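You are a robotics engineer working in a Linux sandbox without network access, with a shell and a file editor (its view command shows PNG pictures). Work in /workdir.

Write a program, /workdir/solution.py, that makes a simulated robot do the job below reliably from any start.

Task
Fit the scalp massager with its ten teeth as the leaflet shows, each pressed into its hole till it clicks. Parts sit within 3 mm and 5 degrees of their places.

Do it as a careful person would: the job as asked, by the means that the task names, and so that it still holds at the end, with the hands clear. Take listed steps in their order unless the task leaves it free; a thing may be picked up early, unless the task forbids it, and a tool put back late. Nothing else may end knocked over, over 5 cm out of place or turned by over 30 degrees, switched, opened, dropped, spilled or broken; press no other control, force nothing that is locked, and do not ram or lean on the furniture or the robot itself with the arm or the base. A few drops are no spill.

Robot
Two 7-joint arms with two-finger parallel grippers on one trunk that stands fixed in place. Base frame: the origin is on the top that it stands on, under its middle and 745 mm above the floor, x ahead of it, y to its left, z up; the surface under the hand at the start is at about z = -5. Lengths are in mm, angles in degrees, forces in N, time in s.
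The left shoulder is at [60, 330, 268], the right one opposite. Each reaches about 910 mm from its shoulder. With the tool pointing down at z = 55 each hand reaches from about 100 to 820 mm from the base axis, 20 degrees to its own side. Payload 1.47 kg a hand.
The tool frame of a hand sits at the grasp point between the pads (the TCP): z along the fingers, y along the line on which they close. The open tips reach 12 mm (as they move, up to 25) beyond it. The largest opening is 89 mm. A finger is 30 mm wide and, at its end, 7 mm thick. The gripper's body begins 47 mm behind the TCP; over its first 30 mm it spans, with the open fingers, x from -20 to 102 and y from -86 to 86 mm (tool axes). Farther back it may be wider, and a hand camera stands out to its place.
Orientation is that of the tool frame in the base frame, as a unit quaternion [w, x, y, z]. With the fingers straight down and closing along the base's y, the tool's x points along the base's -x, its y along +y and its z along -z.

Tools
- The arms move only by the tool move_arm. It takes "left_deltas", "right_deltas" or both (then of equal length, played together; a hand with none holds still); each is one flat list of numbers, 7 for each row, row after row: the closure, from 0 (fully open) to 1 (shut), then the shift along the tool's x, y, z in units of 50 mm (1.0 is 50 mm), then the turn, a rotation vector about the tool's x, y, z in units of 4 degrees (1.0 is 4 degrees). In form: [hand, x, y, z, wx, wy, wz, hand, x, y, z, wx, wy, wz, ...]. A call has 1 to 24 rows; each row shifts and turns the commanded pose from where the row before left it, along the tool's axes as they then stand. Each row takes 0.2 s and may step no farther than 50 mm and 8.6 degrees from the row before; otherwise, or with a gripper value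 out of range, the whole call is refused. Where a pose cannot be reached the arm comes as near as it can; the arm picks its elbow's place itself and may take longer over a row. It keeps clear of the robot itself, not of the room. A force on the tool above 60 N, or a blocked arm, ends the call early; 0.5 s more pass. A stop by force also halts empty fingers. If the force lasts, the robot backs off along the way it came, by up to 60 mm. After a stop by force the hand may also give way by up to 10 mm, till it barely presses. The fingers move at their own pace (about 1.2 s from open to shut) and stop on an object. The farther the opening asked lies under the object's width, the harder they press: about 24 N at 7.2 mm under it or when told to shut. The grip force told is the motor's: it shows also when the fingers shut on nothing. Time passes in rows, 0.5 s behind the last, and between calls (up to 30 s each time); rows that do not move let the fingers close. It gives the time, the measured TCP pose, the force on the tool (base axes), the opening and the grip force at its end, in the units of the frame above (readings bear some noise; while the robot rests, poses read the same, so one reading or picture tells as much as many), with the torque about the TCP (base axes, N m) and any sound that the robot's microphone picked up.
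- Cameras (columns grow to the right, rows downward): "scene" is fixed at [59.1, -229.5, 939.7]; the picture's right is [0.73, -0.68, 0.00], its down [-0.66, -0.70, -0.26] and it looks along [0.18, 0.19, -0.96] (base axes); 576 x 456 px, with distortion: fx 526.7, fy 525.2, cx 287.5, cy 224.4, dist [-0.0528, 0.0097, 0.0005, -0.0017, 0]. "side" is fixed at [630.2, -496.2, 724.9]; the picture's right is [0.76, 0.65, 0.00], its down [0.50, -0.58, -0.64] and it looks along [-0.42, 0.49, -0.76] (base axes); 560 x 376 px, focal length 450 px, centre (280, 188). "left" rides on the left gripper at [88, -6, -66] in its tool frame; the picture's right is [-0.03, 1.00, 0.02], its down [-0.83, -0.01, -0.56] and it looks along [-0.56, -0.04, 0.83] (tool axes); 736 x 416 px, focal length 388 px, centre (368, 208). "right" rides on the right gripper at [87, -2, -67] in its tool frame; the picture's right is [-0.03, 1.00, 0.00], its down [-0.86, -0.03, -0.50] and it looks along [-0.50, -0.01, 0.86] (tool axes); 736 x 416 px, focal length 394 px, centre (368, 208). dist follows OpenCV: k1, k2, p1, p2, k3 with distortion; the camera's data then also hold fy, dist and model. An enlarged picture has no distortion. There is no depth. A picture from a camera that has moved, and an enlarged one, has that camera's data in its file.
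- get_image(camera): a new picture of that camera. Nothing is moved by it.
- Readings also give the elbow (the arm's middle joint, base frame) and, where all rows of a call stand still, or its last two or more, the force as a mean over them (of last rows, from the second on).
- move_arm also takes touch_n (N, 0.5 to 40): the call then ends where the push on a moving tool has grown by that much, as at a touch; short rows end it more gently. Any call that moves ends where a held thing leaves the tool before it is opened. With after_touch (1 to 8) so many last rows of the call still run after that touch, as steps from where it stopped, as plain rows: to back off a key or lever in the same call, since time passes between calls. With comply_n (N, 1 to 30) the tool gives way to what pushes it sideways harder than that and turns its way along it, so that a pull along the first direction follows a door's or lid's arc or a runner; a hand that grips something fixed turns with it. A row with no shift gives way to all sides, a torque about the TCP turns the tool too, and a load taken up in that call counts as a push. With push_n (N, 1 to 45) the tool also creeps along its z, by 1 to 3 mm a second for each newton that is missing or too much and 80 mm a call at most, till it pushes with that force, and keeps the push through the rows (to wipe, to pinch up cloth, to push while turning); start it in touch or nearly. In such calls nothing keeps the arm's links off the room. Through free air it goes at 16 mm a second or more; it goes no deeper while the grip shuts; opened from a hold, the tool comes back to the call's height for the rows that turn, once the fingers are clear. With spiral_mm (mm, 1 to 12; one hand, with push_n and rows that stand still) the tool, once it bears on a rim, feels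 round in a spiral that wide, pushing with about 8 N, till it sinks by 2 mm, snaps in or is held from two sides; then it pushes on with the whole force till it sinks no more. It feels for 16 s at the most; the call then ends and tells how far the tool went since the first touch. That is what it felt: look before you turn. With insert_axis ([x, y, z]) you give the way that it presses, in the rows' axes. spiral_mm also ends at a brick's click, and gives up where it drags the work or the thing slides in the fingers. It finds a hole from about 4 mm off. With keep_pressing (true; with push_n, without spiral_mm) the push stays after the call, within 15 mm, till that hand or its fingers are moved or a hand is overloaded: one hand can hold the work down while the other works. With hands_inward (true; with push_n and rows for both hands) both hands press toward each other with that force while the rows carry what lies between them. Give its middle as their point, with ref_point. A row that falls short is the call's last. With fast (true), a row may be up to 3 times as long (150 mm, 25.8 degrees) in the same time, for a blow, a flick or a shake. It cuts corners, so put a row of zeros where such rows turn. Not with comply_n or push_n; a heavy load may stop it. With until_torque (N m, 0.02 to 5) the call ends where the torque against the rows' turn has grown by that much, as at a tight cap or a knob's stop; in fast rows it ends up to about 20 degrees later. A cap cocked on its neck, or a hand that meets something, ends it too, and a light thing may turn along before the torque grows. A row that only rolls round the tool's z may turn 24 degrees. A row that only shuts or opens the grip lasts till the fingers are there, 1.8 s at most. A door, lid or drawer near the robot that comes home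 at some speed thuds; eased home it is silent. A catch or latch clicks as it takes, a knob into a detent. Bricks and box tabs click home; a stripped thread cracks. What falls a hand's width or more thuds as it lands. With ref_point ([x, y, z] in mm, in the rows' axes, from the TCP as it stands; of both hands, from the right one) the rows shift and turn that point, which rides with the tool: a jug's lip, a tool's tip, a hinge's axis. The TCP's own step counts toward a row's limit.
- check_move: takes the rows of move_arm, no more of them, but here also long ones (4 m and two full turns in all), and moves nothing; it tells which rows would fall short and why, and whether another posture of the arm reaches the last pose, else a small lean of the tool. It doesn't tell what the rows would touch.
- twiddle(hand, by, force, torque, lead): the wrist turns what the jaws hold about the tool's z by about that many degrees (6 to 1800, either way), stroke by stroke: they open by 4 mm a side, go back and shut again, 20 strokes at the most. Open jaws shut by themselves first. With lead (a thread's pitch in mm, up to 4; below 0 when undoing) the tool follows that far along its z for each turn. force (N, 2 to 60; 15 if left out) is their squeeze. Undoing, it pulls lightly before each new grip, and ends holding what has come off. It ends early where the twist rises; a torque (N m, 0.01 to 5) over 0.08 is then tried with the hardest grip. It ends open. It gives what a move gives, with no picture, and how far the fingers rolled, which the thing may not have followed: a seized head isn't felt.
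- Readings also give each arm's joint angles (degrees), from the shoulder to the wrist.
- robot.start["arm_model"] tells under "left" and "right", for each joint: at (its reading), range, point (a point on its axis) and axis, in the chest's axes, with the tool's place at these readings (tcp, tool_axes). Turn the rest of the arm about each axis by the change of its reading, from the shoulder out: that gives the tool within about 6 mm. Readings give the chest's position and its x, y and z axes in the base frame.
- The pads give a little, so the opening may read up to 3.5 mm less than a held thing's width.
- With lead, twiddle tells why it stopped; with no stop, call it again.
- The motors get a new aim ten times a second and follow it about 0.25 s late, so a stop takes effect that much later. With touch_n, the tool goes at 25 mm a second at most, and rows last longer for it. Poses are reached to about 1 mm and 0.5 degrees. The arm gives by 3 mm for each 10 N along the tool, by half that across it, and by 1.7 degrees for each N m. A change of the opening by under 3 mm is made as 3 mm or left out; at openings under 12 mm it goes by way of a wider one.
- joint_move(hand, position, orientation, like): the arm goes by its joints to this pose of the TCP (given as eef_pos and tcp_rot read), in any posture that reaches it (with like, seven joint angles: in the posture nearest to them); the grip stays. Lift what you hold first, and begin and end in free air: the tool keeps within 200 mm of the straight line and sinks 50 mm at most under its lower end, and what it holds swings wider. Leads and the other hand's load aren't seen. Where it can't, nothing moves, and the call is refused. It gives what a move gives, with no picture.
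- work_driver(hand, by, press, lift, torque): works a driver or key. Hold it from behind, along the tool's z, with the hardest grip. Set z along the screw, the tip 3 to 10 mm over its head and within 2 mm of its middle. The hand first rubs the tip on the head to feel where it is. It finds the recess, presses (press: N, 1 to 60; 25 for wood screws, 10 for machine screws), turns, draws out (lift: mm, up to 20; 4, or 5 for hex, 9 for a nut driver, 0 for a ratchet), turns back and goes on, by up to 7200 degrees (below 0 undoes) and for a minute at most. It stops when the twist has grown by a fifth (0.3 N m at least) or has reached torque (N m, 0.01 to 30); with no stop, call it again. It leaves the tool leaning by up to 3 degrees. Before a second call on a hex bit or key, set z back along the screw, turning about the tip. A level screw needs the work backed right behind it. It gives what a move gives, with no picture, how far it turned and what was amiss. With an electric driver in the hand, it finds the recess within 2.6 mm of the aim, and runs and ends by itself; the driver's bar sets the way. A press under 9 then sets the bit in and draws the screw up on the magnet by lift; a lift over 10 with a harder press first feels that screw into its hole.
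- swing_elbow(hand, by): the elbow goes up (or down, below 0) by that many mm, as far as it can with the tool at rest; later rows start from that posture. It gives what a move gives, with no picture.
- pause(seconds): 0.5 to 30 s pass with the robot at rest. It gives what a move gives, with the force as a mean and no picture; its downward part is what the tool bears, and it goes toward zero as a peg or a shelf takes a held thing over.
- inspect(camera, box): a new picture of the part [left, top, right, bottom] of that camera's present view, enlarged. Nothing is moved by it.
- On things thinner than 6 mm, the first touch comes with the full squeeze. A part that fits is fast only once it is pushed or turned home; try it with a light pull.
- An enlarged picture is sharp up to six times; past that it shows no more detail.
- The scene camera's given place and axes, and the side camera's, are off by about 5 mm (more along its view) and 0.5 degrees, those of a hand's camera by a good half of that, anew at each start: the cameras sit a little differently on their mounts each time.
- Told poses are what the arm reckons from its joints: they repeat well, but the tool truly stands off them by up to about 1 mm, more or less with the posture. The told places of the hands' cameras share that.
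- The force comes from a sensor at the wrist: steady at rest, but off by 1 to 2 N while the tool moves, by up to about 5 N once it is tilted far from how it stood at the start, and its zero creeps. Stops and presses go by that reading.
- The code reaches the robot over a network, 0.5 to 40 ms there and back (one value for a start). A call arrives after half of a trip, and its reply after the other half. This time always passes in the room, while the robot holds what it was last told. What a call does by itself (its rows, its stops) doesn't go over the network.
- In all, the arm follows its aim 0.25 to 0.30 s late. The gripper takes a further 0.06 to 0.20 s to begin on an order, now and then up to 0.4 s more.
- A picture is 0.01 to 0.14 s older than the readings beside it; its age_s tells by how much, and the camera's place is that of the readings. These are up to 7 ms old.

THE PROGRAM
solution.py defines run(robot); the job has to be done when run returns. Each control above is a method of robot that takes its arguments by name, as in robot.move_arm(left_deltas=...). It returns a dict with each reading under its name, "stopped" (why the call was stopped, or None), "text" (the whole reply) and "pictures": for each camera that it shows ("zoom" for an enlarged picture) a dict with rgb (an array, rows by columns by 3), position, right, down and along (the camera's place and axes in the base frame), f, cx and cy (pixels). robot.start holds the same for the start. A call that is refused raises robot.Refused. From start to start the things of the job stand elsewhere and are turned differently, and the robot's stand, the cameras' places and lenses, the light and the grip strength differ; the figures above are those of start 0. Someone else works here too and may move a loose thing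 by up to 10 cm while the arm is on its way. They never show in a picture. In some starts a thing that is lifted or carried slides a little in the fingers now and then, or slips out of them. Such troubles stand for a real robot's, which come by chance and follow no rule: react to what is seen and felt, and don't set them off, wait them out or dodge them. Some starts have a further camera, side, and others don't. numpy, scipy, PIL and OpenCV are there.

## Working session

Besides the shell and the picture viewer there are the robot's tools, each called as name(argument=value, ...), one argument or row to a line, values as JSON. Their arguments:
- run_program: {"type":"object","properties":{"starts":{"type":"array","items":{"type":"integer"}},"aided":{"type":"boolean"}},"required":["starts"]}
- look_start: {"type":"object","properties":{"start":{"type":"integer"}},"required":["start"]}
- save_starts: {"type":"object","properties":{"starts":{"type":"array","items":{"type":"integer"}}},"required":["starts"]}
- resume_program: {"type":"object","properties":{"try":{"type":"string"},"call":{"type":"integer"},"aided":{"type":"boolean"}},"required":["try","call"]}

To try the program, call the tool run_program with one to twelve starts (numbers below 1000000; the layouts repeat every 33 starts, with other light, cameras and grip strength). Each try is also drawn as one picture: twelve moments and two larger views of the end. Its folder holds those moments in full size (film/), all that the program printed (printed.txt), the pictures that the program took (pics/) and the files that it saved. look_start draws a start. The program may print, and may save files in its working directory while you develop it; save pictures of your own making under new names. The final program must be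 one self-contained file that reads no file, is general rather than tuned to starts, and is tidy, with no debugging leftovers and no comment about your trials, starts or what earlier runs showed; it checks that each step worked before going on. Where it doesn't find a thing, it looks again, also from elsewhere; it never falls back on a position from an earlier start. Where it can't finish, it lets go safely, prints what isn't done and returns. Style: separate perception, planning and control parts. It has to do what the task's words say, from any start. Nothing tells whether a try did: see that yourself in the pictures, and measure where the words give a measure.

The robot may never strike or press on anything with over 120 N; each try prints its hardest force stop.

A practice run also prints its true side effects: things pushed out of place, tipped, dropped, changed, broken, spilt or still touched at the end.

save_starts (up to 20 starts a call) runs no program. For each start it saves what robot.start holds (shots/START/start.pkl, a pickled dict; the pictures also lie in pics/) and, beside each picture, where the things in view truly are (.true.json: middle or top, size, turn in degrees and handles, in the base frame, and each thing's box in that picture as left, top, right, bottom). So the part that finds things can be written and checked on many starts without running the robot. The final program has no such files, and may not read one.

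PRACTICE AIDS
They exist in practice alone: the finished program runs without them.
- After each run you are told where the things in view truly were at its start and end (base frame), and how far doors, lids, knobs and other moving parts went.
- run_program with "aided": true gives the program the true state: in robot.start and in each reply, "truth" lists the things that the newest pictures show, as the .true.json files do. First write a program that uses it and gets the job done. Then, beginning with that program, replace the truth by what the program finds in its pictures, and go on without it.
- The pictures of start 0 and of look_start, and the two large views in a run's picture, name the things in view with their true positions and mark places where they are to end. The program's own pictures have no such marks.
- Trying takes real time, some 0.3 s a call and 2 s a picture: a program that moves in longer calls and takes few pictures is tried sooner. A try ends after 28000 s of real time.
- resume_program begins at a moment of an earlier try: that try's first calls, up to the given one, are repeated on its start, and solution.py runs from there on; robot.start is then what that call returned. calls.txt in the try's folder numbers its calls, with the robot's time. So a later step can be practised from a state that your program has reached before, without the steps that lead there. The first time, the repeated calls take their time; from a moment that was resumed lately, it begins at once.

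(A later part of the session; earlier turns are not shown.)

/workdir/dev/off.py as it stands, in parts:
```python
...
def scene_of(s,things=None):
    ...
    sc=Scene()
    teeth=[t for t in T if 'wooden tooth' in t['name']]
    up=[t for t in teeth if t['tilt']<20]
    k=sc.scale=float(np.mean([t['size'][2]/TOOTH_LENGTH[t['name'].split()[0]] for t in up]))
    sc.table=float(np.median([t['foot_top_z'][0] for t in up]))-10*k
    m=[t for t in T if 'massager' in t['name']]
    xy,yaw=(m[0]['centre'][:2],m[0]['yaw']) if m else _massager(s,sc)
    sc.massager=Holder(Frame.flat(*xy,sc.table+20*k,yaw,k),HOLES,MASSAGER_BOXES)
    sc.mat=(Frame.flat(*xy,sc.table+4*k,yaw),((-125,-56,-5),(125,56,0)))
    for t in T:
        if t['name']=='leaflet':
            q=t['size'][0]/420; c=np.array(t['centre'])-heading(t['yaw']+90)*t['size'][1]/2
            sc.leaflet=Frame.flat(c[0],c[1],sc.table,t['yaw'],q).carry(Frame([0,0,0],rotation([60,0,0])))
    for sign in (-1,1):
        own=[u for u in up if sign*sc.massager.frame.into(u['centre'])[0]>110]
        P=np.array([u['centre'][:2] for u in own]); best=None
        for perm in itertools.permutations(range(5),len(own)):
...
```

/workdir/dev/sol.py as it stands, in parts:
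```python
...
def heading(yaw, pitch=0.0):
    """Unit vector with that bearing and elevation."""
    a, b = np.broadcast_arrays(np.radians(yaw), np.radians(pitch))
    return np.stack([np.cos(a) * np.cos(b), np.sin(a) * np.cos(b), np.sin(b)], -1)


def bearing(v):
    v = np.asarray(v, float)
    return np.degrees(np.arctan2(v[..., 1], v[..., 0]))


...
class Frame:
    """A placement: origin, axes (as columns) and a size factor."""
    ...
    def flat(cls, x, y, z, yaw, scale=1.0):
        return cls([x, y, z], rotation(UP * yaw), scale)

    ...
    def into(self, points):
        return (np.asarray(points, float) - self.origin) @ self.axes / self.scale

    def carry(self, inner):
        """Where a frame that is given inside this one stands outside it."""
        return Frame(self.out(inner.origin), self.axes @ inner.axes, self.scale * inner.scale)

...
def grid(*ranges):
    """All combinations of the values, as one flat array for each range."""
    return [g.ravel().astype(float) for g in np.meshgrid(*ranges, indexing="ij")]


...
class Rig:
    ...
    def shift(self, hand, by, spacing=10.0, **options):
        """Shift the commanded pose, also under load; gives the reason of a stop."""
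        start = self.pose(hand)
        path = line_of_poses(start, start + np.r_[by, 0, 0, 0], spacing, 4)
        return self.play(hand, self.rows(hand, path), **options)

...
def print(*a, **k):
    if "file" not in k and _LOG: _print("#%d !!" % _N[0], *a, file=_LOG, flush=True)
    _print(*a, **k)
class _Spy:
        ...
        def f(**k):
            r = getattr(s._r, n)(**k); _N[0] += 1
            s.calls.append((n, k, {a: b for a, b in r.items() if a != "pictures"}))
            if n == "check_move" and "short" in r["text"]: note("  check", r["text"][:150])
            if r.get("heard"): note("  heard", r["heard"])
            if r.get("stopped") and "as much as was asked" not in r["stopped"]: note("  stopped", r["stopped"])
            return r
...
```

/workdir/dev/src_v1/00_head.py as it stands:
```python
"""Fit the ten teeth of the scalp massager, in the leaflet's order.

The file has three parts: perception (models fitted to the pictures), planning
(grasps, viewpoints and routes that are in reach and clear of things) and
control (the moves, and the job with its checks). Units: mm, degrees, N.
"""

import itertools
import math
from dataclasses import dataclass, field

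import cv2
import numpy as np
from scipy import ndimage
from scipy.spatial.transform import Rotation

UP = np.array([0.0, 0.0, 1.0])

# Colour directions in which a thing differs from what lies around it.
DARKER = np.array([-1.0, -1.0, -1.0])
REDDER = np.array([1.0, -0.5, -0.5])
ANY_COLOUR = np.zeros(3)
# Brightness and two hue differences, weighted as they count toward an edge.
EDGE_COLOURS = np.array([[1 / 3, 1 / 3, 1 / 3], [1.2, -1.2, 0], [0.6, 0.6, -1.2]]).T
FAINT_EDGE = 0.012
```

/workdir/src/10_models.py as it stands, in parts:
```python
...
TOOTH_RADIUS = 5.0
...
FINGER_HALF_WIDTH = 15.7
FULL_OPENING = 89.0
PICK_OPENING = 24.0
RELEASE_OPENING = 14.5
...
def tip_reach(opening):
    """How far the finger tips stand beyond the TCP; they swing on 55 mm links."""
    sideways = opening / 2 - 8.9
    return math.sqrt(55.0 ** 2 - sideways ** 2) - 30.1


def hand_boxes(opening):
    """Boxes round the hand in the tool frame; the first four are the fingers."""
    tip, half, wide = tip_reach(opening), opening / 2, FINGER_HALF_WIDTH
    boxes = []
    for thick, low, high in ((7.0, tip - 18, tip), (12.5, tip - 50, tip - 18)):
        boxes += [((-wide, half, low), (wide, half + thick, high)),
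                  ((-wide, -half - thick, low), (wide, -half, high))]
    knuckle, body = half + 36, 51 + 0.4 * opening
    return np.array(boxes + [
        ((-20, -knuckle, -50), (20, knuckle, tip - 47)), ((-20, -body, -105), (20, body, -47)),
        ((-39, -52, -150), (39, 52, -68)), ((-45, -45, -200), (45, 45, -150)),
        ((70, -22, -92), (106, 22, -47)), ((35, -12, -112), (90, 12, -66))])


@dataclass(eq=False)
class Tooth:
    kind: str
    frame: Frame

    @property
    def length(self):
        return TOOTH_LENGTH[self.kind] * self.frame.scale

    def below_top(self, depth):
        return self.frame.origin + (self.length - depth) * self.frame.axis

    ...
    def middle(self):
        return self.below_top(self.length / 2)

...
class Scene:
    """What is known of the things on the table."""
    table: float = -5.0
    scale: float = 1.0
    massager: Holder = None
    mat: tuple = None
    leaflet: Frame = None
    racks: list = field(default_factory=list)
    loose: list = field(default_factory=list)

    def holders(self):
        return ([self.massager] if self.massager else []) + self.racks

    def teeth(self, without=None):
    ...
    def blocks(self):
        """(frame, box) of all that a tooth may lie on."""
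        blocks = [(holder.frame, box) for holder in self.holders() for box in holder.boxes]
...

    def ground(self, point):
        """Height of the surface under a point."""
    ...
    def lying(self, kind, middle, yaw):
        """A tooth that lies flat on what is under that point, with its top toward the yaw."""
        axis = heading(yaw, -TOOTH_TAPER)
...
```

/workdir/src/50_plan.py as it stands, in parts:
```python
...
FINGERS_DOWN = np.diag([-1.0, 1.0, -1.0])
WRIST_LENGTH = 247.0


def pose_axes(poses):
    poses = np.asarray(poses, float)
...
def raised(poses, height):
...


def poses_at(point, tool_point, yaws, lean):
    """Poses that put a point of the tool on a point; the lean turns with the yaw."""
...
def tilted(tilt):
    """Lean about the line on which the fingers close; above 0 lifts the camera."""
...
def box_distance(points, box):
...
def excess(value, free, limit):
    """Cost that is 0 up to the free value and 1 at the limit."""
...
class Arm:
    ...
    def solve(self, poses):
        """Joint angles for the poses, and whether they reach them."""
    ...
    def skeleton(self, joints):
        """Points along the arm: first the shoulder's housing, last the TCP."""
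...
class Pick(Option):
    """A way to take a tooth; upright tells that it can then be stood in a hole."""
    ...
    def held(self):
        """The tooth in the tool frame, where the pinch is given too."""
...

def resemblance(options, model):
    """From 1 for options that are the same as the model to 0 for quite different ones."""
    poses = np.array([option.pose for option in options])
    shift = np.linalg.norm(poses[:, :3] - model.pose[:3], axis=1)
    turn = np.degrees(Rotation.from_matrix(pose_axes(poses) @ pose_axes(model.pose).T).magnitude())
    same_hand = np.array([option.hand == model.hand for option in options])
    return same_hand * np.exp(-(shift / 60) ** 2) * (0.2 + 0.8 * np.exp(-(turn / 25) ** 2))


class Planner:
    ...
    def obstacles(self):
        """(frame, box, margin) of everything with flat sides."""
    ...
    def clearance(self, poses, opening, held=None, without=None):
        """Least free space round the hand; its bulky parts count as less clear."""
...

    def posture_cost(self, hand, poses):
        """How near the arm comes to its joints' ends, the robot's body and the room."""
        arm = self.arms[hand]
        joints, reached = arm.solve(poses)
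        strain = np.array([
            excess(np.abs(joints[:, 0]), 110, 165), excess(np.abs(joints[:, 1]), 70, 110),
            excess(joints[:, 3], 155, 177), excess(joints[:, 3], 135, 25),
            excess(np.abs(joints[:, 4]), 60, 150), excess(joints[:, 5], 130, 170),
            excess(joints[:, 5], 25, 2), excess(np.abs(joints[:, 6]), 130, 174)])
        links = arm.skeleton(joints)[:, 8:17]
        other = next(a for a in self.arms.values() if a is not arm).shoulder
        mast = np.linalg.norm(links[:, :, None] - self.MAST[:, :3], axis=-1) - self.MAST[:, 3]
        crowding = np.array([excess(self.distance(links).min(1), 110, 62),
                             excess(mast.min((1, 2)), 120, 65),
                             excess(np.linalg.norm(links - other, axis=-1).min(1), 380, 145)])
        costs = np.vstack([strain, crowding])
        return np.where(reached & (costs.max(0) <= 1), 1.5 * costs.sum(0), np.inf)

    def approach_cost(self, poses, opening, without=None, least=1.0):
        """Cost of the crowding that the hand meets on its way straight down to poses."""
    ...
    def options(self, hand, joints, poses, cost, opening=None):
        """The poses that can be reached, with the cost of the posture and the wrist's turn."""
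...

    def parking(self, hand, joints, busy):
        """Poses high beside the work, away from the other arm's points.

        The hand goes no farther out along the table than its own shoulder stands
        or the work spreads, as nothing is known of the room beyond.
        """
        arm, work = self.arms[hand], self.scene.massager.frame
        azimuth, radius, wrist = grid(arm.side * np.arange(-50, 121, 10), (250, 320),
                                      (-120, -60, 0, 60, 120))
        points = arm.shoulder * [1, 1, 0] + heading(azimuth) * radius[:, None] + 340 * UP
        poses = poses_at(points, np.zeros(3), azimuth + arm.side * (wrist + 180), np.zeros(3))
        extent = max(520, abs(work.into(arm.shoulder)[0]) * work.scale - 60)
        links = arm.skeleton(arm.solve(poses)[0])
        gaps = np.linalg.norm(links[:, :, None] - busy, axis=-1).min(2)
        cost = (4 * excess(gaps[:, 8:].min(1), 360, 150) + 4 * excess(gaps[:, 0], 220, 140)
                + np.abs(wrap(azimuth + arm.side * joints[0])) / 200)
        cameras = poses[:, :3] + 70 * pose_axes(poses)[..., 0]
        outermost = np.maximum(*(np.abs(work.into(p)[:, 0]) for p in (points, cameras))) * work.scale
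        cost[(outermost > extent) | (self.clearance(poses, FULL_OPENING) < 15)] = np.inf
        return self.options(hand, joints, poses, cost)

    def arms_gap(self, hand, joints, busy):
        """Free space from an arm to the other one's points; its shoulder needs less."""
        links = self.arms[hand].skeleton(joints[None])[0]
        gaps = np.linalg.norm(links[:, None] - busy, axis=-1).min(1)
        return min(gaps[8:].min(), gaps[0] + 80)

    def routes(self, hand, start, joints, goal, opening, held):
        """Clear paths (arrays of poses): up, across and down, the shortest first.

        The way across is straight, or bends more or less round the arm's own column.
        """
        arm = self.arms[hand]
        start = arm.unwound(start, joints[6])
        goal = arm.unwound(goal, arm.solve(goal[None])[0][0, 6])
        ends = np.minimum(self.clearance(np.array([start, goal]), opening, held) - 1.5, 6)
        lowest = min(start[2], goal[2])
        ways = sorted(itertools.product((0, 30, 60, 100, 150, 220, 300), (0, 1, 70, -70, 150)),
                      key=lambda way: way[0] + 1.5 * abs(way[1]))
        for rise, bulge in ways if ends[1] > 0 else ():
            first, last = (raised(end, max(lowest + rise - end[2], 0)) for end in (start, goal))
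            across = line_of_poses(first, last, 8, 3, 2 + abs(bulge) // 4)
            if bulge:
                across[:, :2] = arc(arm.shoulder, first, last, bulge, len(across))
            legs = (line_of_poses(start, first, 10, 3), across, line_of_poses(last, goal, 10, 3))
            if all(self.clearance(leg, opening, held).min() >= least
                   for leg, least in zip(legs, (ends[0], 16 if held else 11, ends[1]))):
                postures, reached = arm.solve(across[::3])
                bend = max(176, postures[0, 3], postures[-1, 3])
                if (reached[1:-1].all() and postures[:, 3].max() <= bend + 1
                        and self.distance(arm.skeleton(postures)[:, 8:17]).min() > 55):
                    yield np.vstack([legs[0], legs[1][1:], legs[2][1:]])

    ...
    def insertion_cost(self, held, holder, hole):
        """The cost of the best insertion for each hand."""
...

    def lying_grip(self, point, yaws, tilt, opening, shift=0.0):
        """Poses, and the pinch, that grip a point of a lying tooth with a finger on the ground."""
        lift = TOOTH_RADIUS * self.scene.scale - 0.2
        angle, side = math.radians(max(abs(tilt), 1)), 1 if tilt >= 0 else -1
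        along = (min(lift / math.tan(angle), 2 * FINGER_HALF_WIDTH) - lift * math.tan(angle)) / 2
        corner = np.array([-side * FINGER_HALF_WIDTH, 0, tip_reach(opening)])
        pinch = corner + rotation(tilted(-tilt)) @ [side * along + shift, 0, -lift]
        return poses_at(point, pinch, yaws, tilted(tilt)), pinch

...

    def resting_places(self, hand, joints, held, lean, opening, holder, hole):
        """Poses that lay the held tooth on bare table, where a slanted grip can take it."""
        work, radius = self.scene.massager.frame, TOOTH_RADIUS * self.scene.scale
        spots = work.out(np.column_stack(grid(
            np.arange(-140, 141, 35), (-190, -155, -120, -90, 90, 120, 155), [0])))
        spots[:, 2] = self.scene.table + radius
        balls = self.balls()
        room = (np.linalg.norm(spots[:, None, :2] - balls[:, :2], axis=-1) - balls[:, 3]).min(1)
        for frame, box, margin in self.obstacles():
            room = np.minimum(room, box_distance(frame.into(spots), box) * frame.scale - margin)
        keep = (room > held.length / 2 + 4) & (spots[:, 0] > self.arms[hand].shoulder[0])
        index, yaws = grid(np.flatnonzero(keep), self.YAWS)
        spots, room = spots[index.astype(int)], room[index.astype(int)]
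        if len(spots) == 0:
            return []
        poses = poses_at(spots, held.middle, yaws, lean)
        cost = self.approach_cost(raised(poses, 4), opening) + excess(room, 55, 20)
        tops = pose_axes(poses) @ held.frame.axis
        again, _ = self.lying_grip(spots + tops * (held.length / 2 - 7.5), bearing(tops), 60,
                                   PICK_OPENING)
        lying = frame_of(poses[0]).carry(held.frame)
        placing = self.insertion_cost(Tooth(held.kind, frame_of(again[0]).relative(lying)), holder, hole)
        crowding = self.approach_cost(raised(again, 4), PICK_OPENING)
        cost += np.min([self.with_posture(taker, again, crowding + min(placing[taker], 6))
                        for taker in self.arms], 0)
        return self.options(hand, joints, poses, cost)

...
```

View /workdir/dev/m.png

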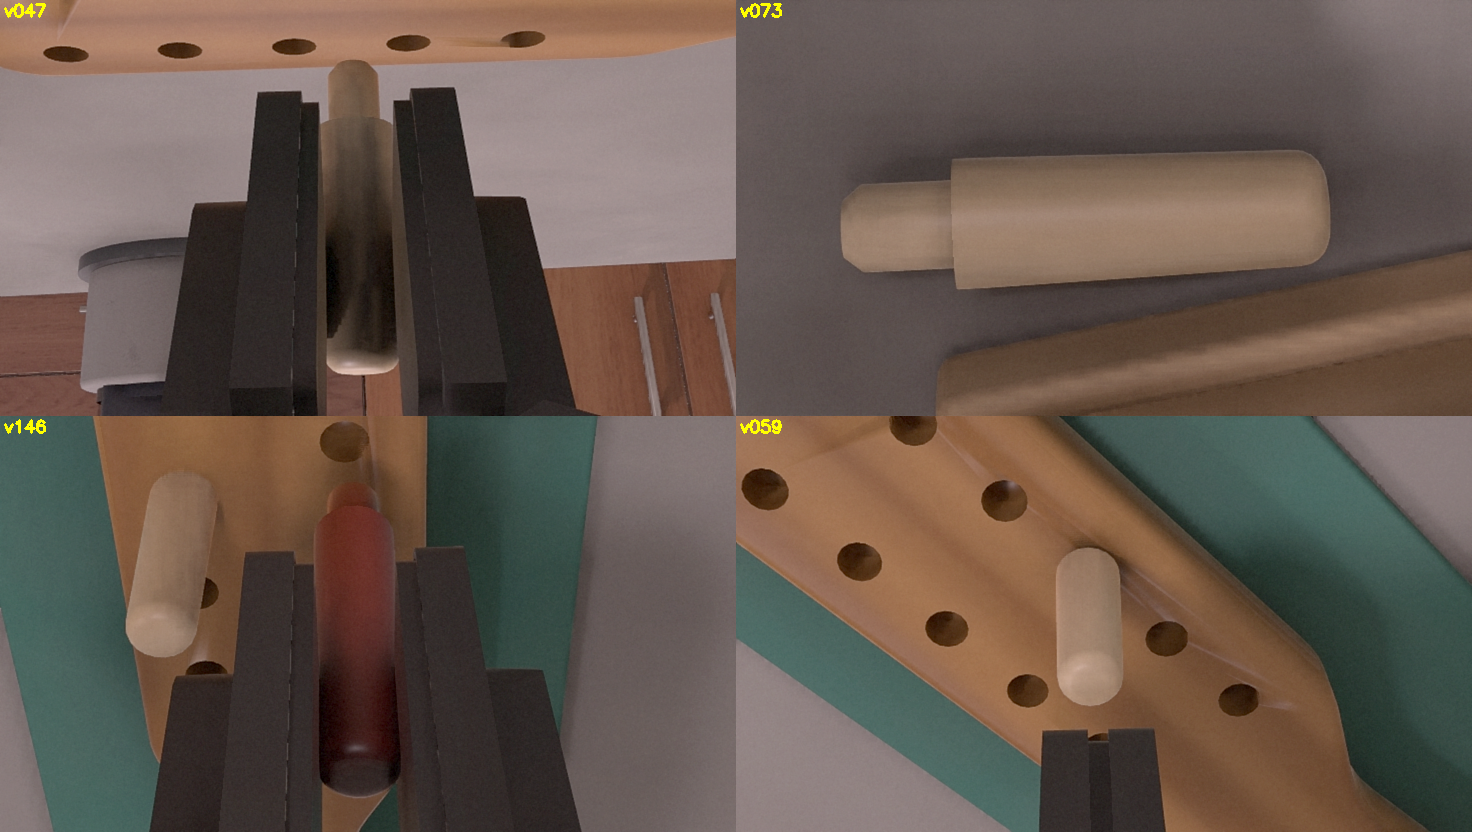

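```bash
cd /workdir && python3 - <<'E'
p='src/50_plan.py'; s=open(p).read()
s=s.replace('''def resemblance(''','''@dataclass
class Roll(Option):
    """A way to roll a lying tooth under the shut finger tips, by the given shift."""
    tooth: Tooth = None
    shift: np.ndarray = None


def resemblance(''')
s=s.replace('''    def posture_cost(self''','''    def overhang(self, hand, links):
        """How far an arm stands out of the space round the work; walls may lie beyond."""
        work = self.scene.work
        x, y, _ = np.moveaxis(work.into(links), -1, 0)
        width = max(WORK_HALF_WIDTH, abs(work.into(self.arms[hand].shoulder)[0]) + 30)
        out = np.max([np.abs(x) - width, y - WORK_DEPTH, 0.7 * (np.abs(x) + y - width) - 130], 0)
        return np.maximum(out[:, 8:-1].max(1), out[:, -1] + 50)

    def posture_cost(self''')
s=s.replace('''        links = arm.skeleton(joints)[:, 8:17]
        other =''','''        skeleton = arm.skeleton(joints)
        links = skeleton[:, 8:17]
        other =''')
s=s.replace('''                             excess(mast.min((1, 2)), 120, 65),
''','''                             excess(self.overhang(hand, skeleton), -110, 0),
                             excess(mast.min((1, 2)), 120, 65),
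''')
s=s.replace("WRIST_LENGTH = 247.0\n","WRIST_LENGTH = 247.0\nWORK_HALF_WIDTH = 570.0     # the arms keep this near to the mat along the table,\nWORK_DEPTH = 350.0          # and this near behind it\n")
a=s.index("    def parking("); b=s.index("    def arms_gap(")
s=s[:a]+'''    def parking(self, hand, joints, busy):
        """Poses high beside the work, away from the other arm's points."""
        arm = self.arms[hand]
        azimuth, radius, wrist, height = grid(arm.side * np.arange(-60, 121, 10), (260, 330),
                                              (-120, -60, 0, 60, 120), (240, 340))
        points = arm.shoulder * [1, 1, 0] + heading(azimuth) * radius[:, None] + np.outer(height, UP)
        poses = poses_at(points, np.zeros(3), azimuth + arm.side * (wrist + 180), np.zeros(3))
        links = arm.skeleton(arm.solve(poses)[0])
        gaps = np.linalg.norm(links[:, :, None] - busy, axis=-1).min(2)
        cost = 4 * excess(gaps[:, 8:].min(1), 360, 150) + 4 * excess(gaps[:, 0], 220, 140)
        cost[self.clearance(poses, FULL_OPENING) < 15] = np.inf
        return self.options(hand, joints, poses, cost)

'''+s[b:]
s=s.replace('''                bend = max(176, postures[0, 3], postures[-1, 3])
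                if (reached[1:-1].all() and postures[:, 3].max() <= bend + 1
                        and self.distance(arm.skeleton(postures)[:, 8:17]).min() > 55):''','''                links = arm.skeleton(postures)
                bend, overhang = postures[:, 3], self.overhang(hand, links)
                if (reached[1:-1].all() and bend.max() <= max(176, bend[0], bend[-1]) + 1
                        and overhang.max() <= max(0, overhang[0]) + 10
                        and self.distance(links[:, 8:17]).min() > 55):''')
a=s.index("    def lying_grip("); b=s.index("    def resting_places(")
s=s[:a]+'''    def lying_grips(self, points, yaws, tilts, opening, inset=None):
        """Poses, and their pinches, that grip lying teeth with a finger's corner on the ground.

        The pinch lies inset from the finger's lower side; by default, midway
        along the line on which the pads meet the tooth.
        """
        lift = TOOTH_RADIUS * self.scene.scale - 0.2
        angle = np.radians(np.maximum(np.abs(tilts), 0.01))
        if inset is None:
            inset = np.minimum(lift / (2 * np.sin(angle)), FINGER_HALF_WIDTH)
        pinches = np.stack([np.copysign(FINGER_HALF_WIDTH - inset, -tilts), 0 * angle,
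                            tip_reach(opening) - (lift - inset * np.sin(angle)) / np.cos(angle)], -1)
        return poses_at(points, pinches, yaws, tilted(tilts)), pinches

    def grip_families(self, tooth):
        """(upright, opening, penalties, poses, pinches) of the grips on a lying tooth."""
        along = bearing(tooth.frame.axis)
        for opening, narrow in ((PICK_OPENING, 0.0), (17.0, 0.7)):
            tilt, depth = grid((50, 55, 60, 65), (7.5, 9.5))
            yield (True, opening, narrow + np.abs(tilt - 60) / 15 + (9.5 - depth) / 6,
                   *self.lying_grips(tooth.below_top(depth[:, None]), along + 0 * tilt, tilt, opening))
            turn, skew, tilt, share = grid((0, 180), (0, -7, 7), np.arange(-30, 61, 10),
                                           (0.2, 0.4, 0.55, 0.7))
            yield (False, opening, narrow + np.abs(tilt) / 50 + np.abs(skew) / 14 + 3 * np.abs(share - 0.4),
                   *self.lying_grips(tooth.below_top(share[:, None] * tooth.length),
                                     along + turn + skew, tilt, opening))
        styles = np.array([(0.01, 15.7, 0.0), (0.01, 10, 0.2), (0.01, 7, 0.5), (10, 5.5, 0.9),
                           (20, 4.7, 1.3), (30, 4.3, 1.7), (40, 4.0, 2.1)])
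        turn, side, style = grid((-90, 90), (-1, 1), range(len(styles)))
        tilt, inset, penalty = styles[style.astype(int)].T
        opening = tooth.length + 10
        yield (False, opening, 0.8 + penalty,
               *self.lying_grips(tooth.middle, along + turn, side * tilt, opening, inset))

    def lying_picks(self, tooth, placing, without=None):
        """Ways to take a lying tooth: slanted, to stand it in a hole, or just to move it.

        placing(held) gives the cost of standing it up for each hand.
        """
        picks = []
        for upright, opening, cost, poses, pinches in self.grip_families(tooth):
            cost = cost + self.approach_cost(raised(poses, 3), opening, without or tooth)
            family = [Pick(cost[i], None, poses[i], opening, tooth, pinches[i], upright)
                      for i in np.flatnonzero(np.isfinite(cost))]
            sequels = [placing(pick.held) if upright else dict.fromkeys(self.arms, REGRASP_COST)
                       for pick in family]
            for hand in self.arms if family else ():
                strains = self.descent_cost(hand, poses[np.isfinite(cost)])
                picks += [replace(pick, hand=hand, cost=pick.cost + strain + sequel[hand])
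                          for pick, strain, sequel in zip(family, strains, sequels)]
        return [pick for pick in picks if np.isfinite(pick.cost)]

    def descent_cost(self, hand, poses):
        costs = self.posture_cost(hand, np.vstack([poses, raised(poses, 40)]))
        return costs.reshape(2, -1).max(0)

    def rolling_room(self, tooth, way):
        """How far a tooth can roll that way before it comes up against something."""
        steps = np.arange(0, 91, 2.0)
        balls, others = tooth.balls(), self.balls(tooth)
        centres = balls[:, :3] + np.multiply.outer(steps, way)[:, None]
        gaps = [np.linalg.norm(centres - other[:3], axis=-1) - other[3] for other in others]
        gaps += [box_distance(frame.into(centres), box) * frame.scale - margin
                 for frame, box, margin in self.obstacles()]
        gaps = (np.array(gaps) - balls[:, 3]).min(2)
        blocked = np.any((gaps < 1.5) & (gaps < gaps[:, :1] - 0.3), 0)
        return steps[np.argmax(blocked) - 1] if blocked.any() else steps[-1]

    def rolls(self, tooth):
        """Ways to roll a tooth that lies hemmed in toward a place where it can be taken."""
        rolls = []
        for way in heading(bearing(tooth.frame.axis) + np.array([-90, 90])):
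            room, prospects = self.rolling_room(tooth, way), []
            for distance in np.unique(np.minimum((8, 16, 30, 50, 80), room)):
                there = Tooth(tooth.kind, Frame(distance * way).carry(tooth.frame))
                picks = self.lying_picks(there, lambda _: dict.fromkeys(self.arms, 2.5), tooth)
                prospects += [(pick.cost + distance / 20, distance) for pick in picks]
            if room >= 4 and prospects:
                rolls += self.roll_strokes(tooth, way, *min(prospects))
        return rolls

    def roll_strokes(self, tooth, way, prospect, distance):
        """Strokes with the finger tips' long edge across the tooth, which rolls half as far."""
        turn, skew, lean, length = grid((0, 180), (0, -25, 25), np.arange(-40, 41, 10),
                                        np.unique(np.minimum((4, 6, 8, 11, 15, 20), distance)))
        trailing = length / np.cos(np.radians(skew)) + 2.5
        edge = np.c_[np.where(turn == 0, 1, -1) * (FINGER_HALF_WIDTH - trailing),
                     -FINGER_THICKNESS * np.sign(lean), np.full(len(lean), tip_reach(0))]
        crown = tooth.below_top(0.4 * tooth.length) + TOOTH_RADIUS * self.scene.scale * UP
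        poses = poses_at(crown, edge, bearing(way) + turn + skew, np.outer(lean, [1, 0, 0]))
        ends = poses + np.outer(2 * length, np.r_[way, 0, 0, 0])
        cost = (prospect + 0.5 + (np.minimum(distance, 20) - length) / 6 + np.abs(lean) / 60
                + np.abs(skew) / 40 + self.approach_cost(poses, 0, tooth, 1.2))
        for stage in (ends, (poses + ends) / 2):
            cost[self.clearance(stage, 0, without=tooth) < 2] = np.inf
        if not np.isfinite(cost).any():
            return []
        poses, ends, length, cost = (values[np.isfinite(cost)] for values in (poses, ends, length, cost))
        return [Roll(total, hand, pose, 0, tooth, rolled * way) for hand in self.arms
                for total, pose, rolled in zip(cost + np.maximum(
                    self.descent_cost(hand, poses), self.posture_cost(hand, ends)), poses, length)
                if np.isfinite(total)]

'''+s[b:]
s=s.replace('''self.lying_grip(spots + tops * (held.length / 2 - 7.5), bearing(tops), 60,
                                   PICK_OPENING)''','''self.lying_grips(spots + tops * (held.length / 2 - 7.5), bearing(tops),
                                    np.full(len(spots), 60.0), PICK_OPENING)''')
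s=s.replace("WRIST_LENGTH = 247.0\n","WRIST_LENGTH = 247.0\nREGRASP_COST = 4.0\n")
open(p,'w').write(s)

p='src/00_head.py'; s=open(p).read()
s=s.replace("import dataclass, field","import dataclass, field, replace")
open(p,'w').write(s)
p='src/10_models.py'; s=open(p).read()
s=s.replace("FULL_OPENING = 89.0\n","FINGER_THICKNESS = 7.0\nFULL_OPENING = 89.0\n").replace("((7.0, tip - 18, tip)","((FINGER_THICKNESS, tip - 18, tip)")
s=s.replace("    massager: Holder = None\n","    work: Frame = None      # where the massager lay at first\n    massager: Holder = None\n")
open(p,'w').write(s)
s=open('dev/off.py').read()
s=s.replace("    sc.mat=(Frame.flat(*xy","    sc.work=Frame.flat(*xy,0,yaw)\n    sc.mat=(Frame.flat(*xy")
open('dev/off.py','w').write(s)
E
sh dev/build.sh; cd dev; cat > t5.py <<'E'
from off import *
def d(p): return '%s %.1f %s w%d t%.0f'%(p.hand[0],p.cost,('UP' if p.upright else 'mv') if isinstance(p,Pick) else 'roll%.0f'%np.linalg.norm(p.shift),p.opening,np.linalg.norm(p.pose[4:]))
for s in map(int,sys.argv[1:]):
    sc,P,st=scene_of(s)
    for i,t0 in enumerate(list(sc.loose)):
      out=[];t=time.time()
      for flip in (0,180):
        tooth=sc.loose[i]=sc.lying('short',t0.middle,bearing(t0.frame.axis)+flip)
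        picks=sorted(P.lying_picks(tooth,lambda h:P.insertion_cost(h,sc.massager,('far',3))),key=lambda p:p.cost)
        o=d(picks[0]) if picks else 'none'
        if not picks or picks[0].cost>6.5:
            r=sorted(P.rolls(tooth),key=lambda p:p.cost); o+=' / '+(d(r[0]) if r else 'NOROLL')
        out.append(o)
      gap=min((box_distance(f.into(t0.balls()[:,:3]),b)*f.scale-t0.balls()[:,3]).min() for f,b in sc.blocks())
      if '/' in str(out): print(s,t0.middle[:2],'r %.0f'%np.linalg.norm(t0.middle[:2]-[60,330]),'gap %.0f'%gap,out,'%.0fs'%(time.time()-t))
E
export OMP_NUM_THREADS=1; (python3 t5.py $(seq 0 19) > a.txt &  python3 t5.py $(seq 20 32) 49 50 83 116 51 > b.txt; wait); cat a.txt b.txt
```

```text
0 [192.  67.] r 294 gap 7 ['r 6.9 mv w49 t10 / l 6.6 roll8 w0 t10', 'r 6.9 mv w49 t10 / l 8.3 roll6 w0 t10'] 6s
1 [228. 201.] r 212 gap 4 ['none / l 9.2 roll6 w0 t30', 'none / l 8.9 roll8 w0 t30'] 6s
2 [370. 325.] r 310 gap 2 ['none / l 8.7 roll6 w0 t20', 'none / l 9.8 roll4 w0 t10'] 5s
3 [192. 135.] r 235 gap 5 ['none / r 8.5 roll16 w0 t10', 'none / r 9.2 roll4 w0 t10'] 5s
3 [184. 101.] r 260 gap 4 ['none / l 9.1 roll4 w0 t20', 'none / l 9.0 roll4 w0 t20'] 4s
4 [211. 378.] r 158 gap 1 ['none / l 12.9 roll4 w0 t40', 'none / l 12.2 roll4 w0 t40'] 4s
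4 [278. 348.] r 219 gap 2 ['none / l 9.0 roll4 w0 t40', 'none / l 11.4 roll4 w0 t40'] 4s
5 [195. 147.] r 227 gap 2 ['l 7.4 mv w24 t20 / r 9.1 roll15 w0 t10', 'r 6.6 mv w24 t20 / r 7.4 roll16 w0 t10'] 5s
5 [297. 169.] r 287 gap 7 ['l 7.8 mv w17 t30 / l 7.3 roll8 w0 t20', 'l 2.9 UP w17 t60'] 3s
9 [278.  52.] r 353 gap 5 ['l 7.2 mv w49 t10 / r 9.6 roll4 w0 t0', 'l 7.2 mv w49 t10 / l 9.6 roll4 w0 t0'] 1s
10 [ 90. 209.] r 125 gap 1 ['none / l 11.5 roll4 w0 t40', 'none / l 13.4 roll4 w0 t30'] 3s
12 [205. 148.] r 233 gap 1 ['none / NOROLL', 'none / NOROLL'] 5s
12 [237.  55.] r 327 gap -1 ['none / NOROLL', 'none / NOROLL'] 1s
13 [346. 318.] r 286 gap 9 ['r 6.8 mv w47 t0 / l 6.8 roll8 w0 t20', 'r 6.8 mv w47 t0 / l 6.7 roll8 w0 t20'] 2s
14 [382. 217.] r 341 gap 4 ['l 6.7 mv w49 t10 / NOROLL', 'l 6.7 mv w49 t10 / NOROLL'] 1s
14 [405. 327.] r 345 gap 4 ['none / l 8.9 roll4 w0 t0', 'none / l 9.3 roll4 w0 t20'] 5s
15 [185. 454.] r 176 gap 1 ['l 3.5 UP w24 t55', 'l 9.6 mv w17 t50 / l 12.3 roll4 w0 t20'] 3s
16 [166. 337.] r 106 gap 19 ['r 7.9 mv w24 t20 / l 10.1 roll16 w0 t40', 'r 8.7 mv w24 t20 / l 10.1 roll20 w0 t40'] 3s
17 [275. 331.] r 215 gap 6 ['r 7.6 mv w47 t0 / l 10.5 roll4 w0 t30', 'r 7.6 mv w47 t0 / l 10.4 roll4 w0 t20'] 5s
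17 [154. 347.] r 96 gap 3 ['none / l 14.1 roll4 w0 t40', 'none / NOROLL'] 2s
18 [241. 413.] r 199 gap 12 ['none / l 10.3 roll15 w0 t10', 'none / l 10.0 roll15 w0 t30'] 6s
18 [192. 303.] r 135 gap 2 ['none / l 14.4 roll4 w0 t30', 'none / l 14.8 roll4 w0 t40'] 1s
19 [209. 263.] r 163 gap 5 ['r 2.7 UP w24 t60', 'r 6.9 mv w46 t0 / r 9.9 roll16 w0 t10'] 3s
21 [219. 270.] r 170 gap 7 ['r 7.2 mv w48 t0 / l 11.0 roll6 w0 t30', 'r 7.2 mv w48 t0 / l 9.1 roll6 w0 t30'] 2s
22 [281. 337.] r 221 gap 14 ['none / NOROLL', 'none / NOROLL'] 1s
23 [119. 233.] r 114 gap 16 ['none / l 11.9 roll15 w0 t40', 'none / l 11.2 roll15 w0 t40'] 3s
25 [180. 269.] r 135 gap 3 ['none / l 11.9 roll4 w0 t30', 'none / l 11.9 roll4 w0 t30'] 2s
26 [337. 305.] r 278 gap 15 ['r 6.5 mv w24 t20 / l 6.2 roll8 w0 t10', 'l 1.9 UP w24 t60'] 2s
28 [255. 288.] r 199 gap 5 ['r 7.0 mv w49 t0 / l 9.5 roll4 w0 t30', 'r 7.0 mv w49 t0 / l 9.6 roll6 w0 t30'] 2s
28 [232. 405.] r 188 gap 12 ['l 7.8 mv w17 t30 / l 7.3 roll8 w0 t30', 'l 7.3 mv w17 t30 / l 6.9 roll8 w0 t30'] 5s
29 [ 257. -263.] r 625 gap 12 ['r 3.0 UP w17 t60', 'l 6.6 mv w47 t0 / r 8.6 roll11 w0 t40'] 3s
30 [283. 416.] r 239 gap 5 ['l 7.2 mv w17 t20 / l 8.0 roll15 w0 t10', 'l 8.8 mv w17 t10 / l 8.9 roll16 w0 t10'] 6s
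30 [333. 307.] r 274 gap 5 ['none / l 9.7 roll6 w0 t20', 'none / l 8.8 roll8 w0 t20'] 3s
31 [187.  97.] r 265 gap -1 ['l 6.8 mv w24 t20 / r 8.3 roll16 w0 t10', 'l 6.5 mv w24 t20'] 2s
49 [166. 337.] r 106 gap 13 ['r 7.9 mv w24 t20 / l 10.0 roll12 w0 t40', 'r 8.7 mv w24 t20 / l 10.7 roll10 w0 t40'] 2s
50 [271. 332.] r 211 gap 5 ['r 7.2 mv w47 t0 / l 10.5 roll6 w0 t30', 'r 7.2 mv w47 t0 / l 10.5 roll4 w0 t20'] 5s
50 [147. 344.] r 88 gap 9 ['none / NOROLL', 'l 10.1 mv w17 t40 / NOROLL'] 1s
83 [273. 341.] r 213 gap 12 ['r 7.3 mv w47 t0 / l 8.7 roll15 w0 t30', 'r 7.3 mv w47 t0 / l 9.1 roll15 w0 t20'] 6s
83 [150. 342.] r 91 gap 6 ['none / NOROLL', 'none / NOROLL'] 1s
116 [272. 333.] r 212 gap 6 ['r 7.2 mv w47 t0 / l 10.1 roll6 w0 t30', 'r 7.2 mv w47 t0 / l 10.3 roll6 w0 t20'] 5s
116 [153. 341.] r 94 gap 2 ['none / NOROLL', 'none / NOROLL'] 1s
51 [236. 411.] r 194 gap 13 ['none / l 9.9 roll15 w0 t20', 'none / l 10.2 roll11 w0 t30'] 6s
51 [192. 303.] r 135 gap 2 ['none / l 14.4 roll4 w0 t30', 'none / l 14.9 roll4 w0 t40'] 1s
```

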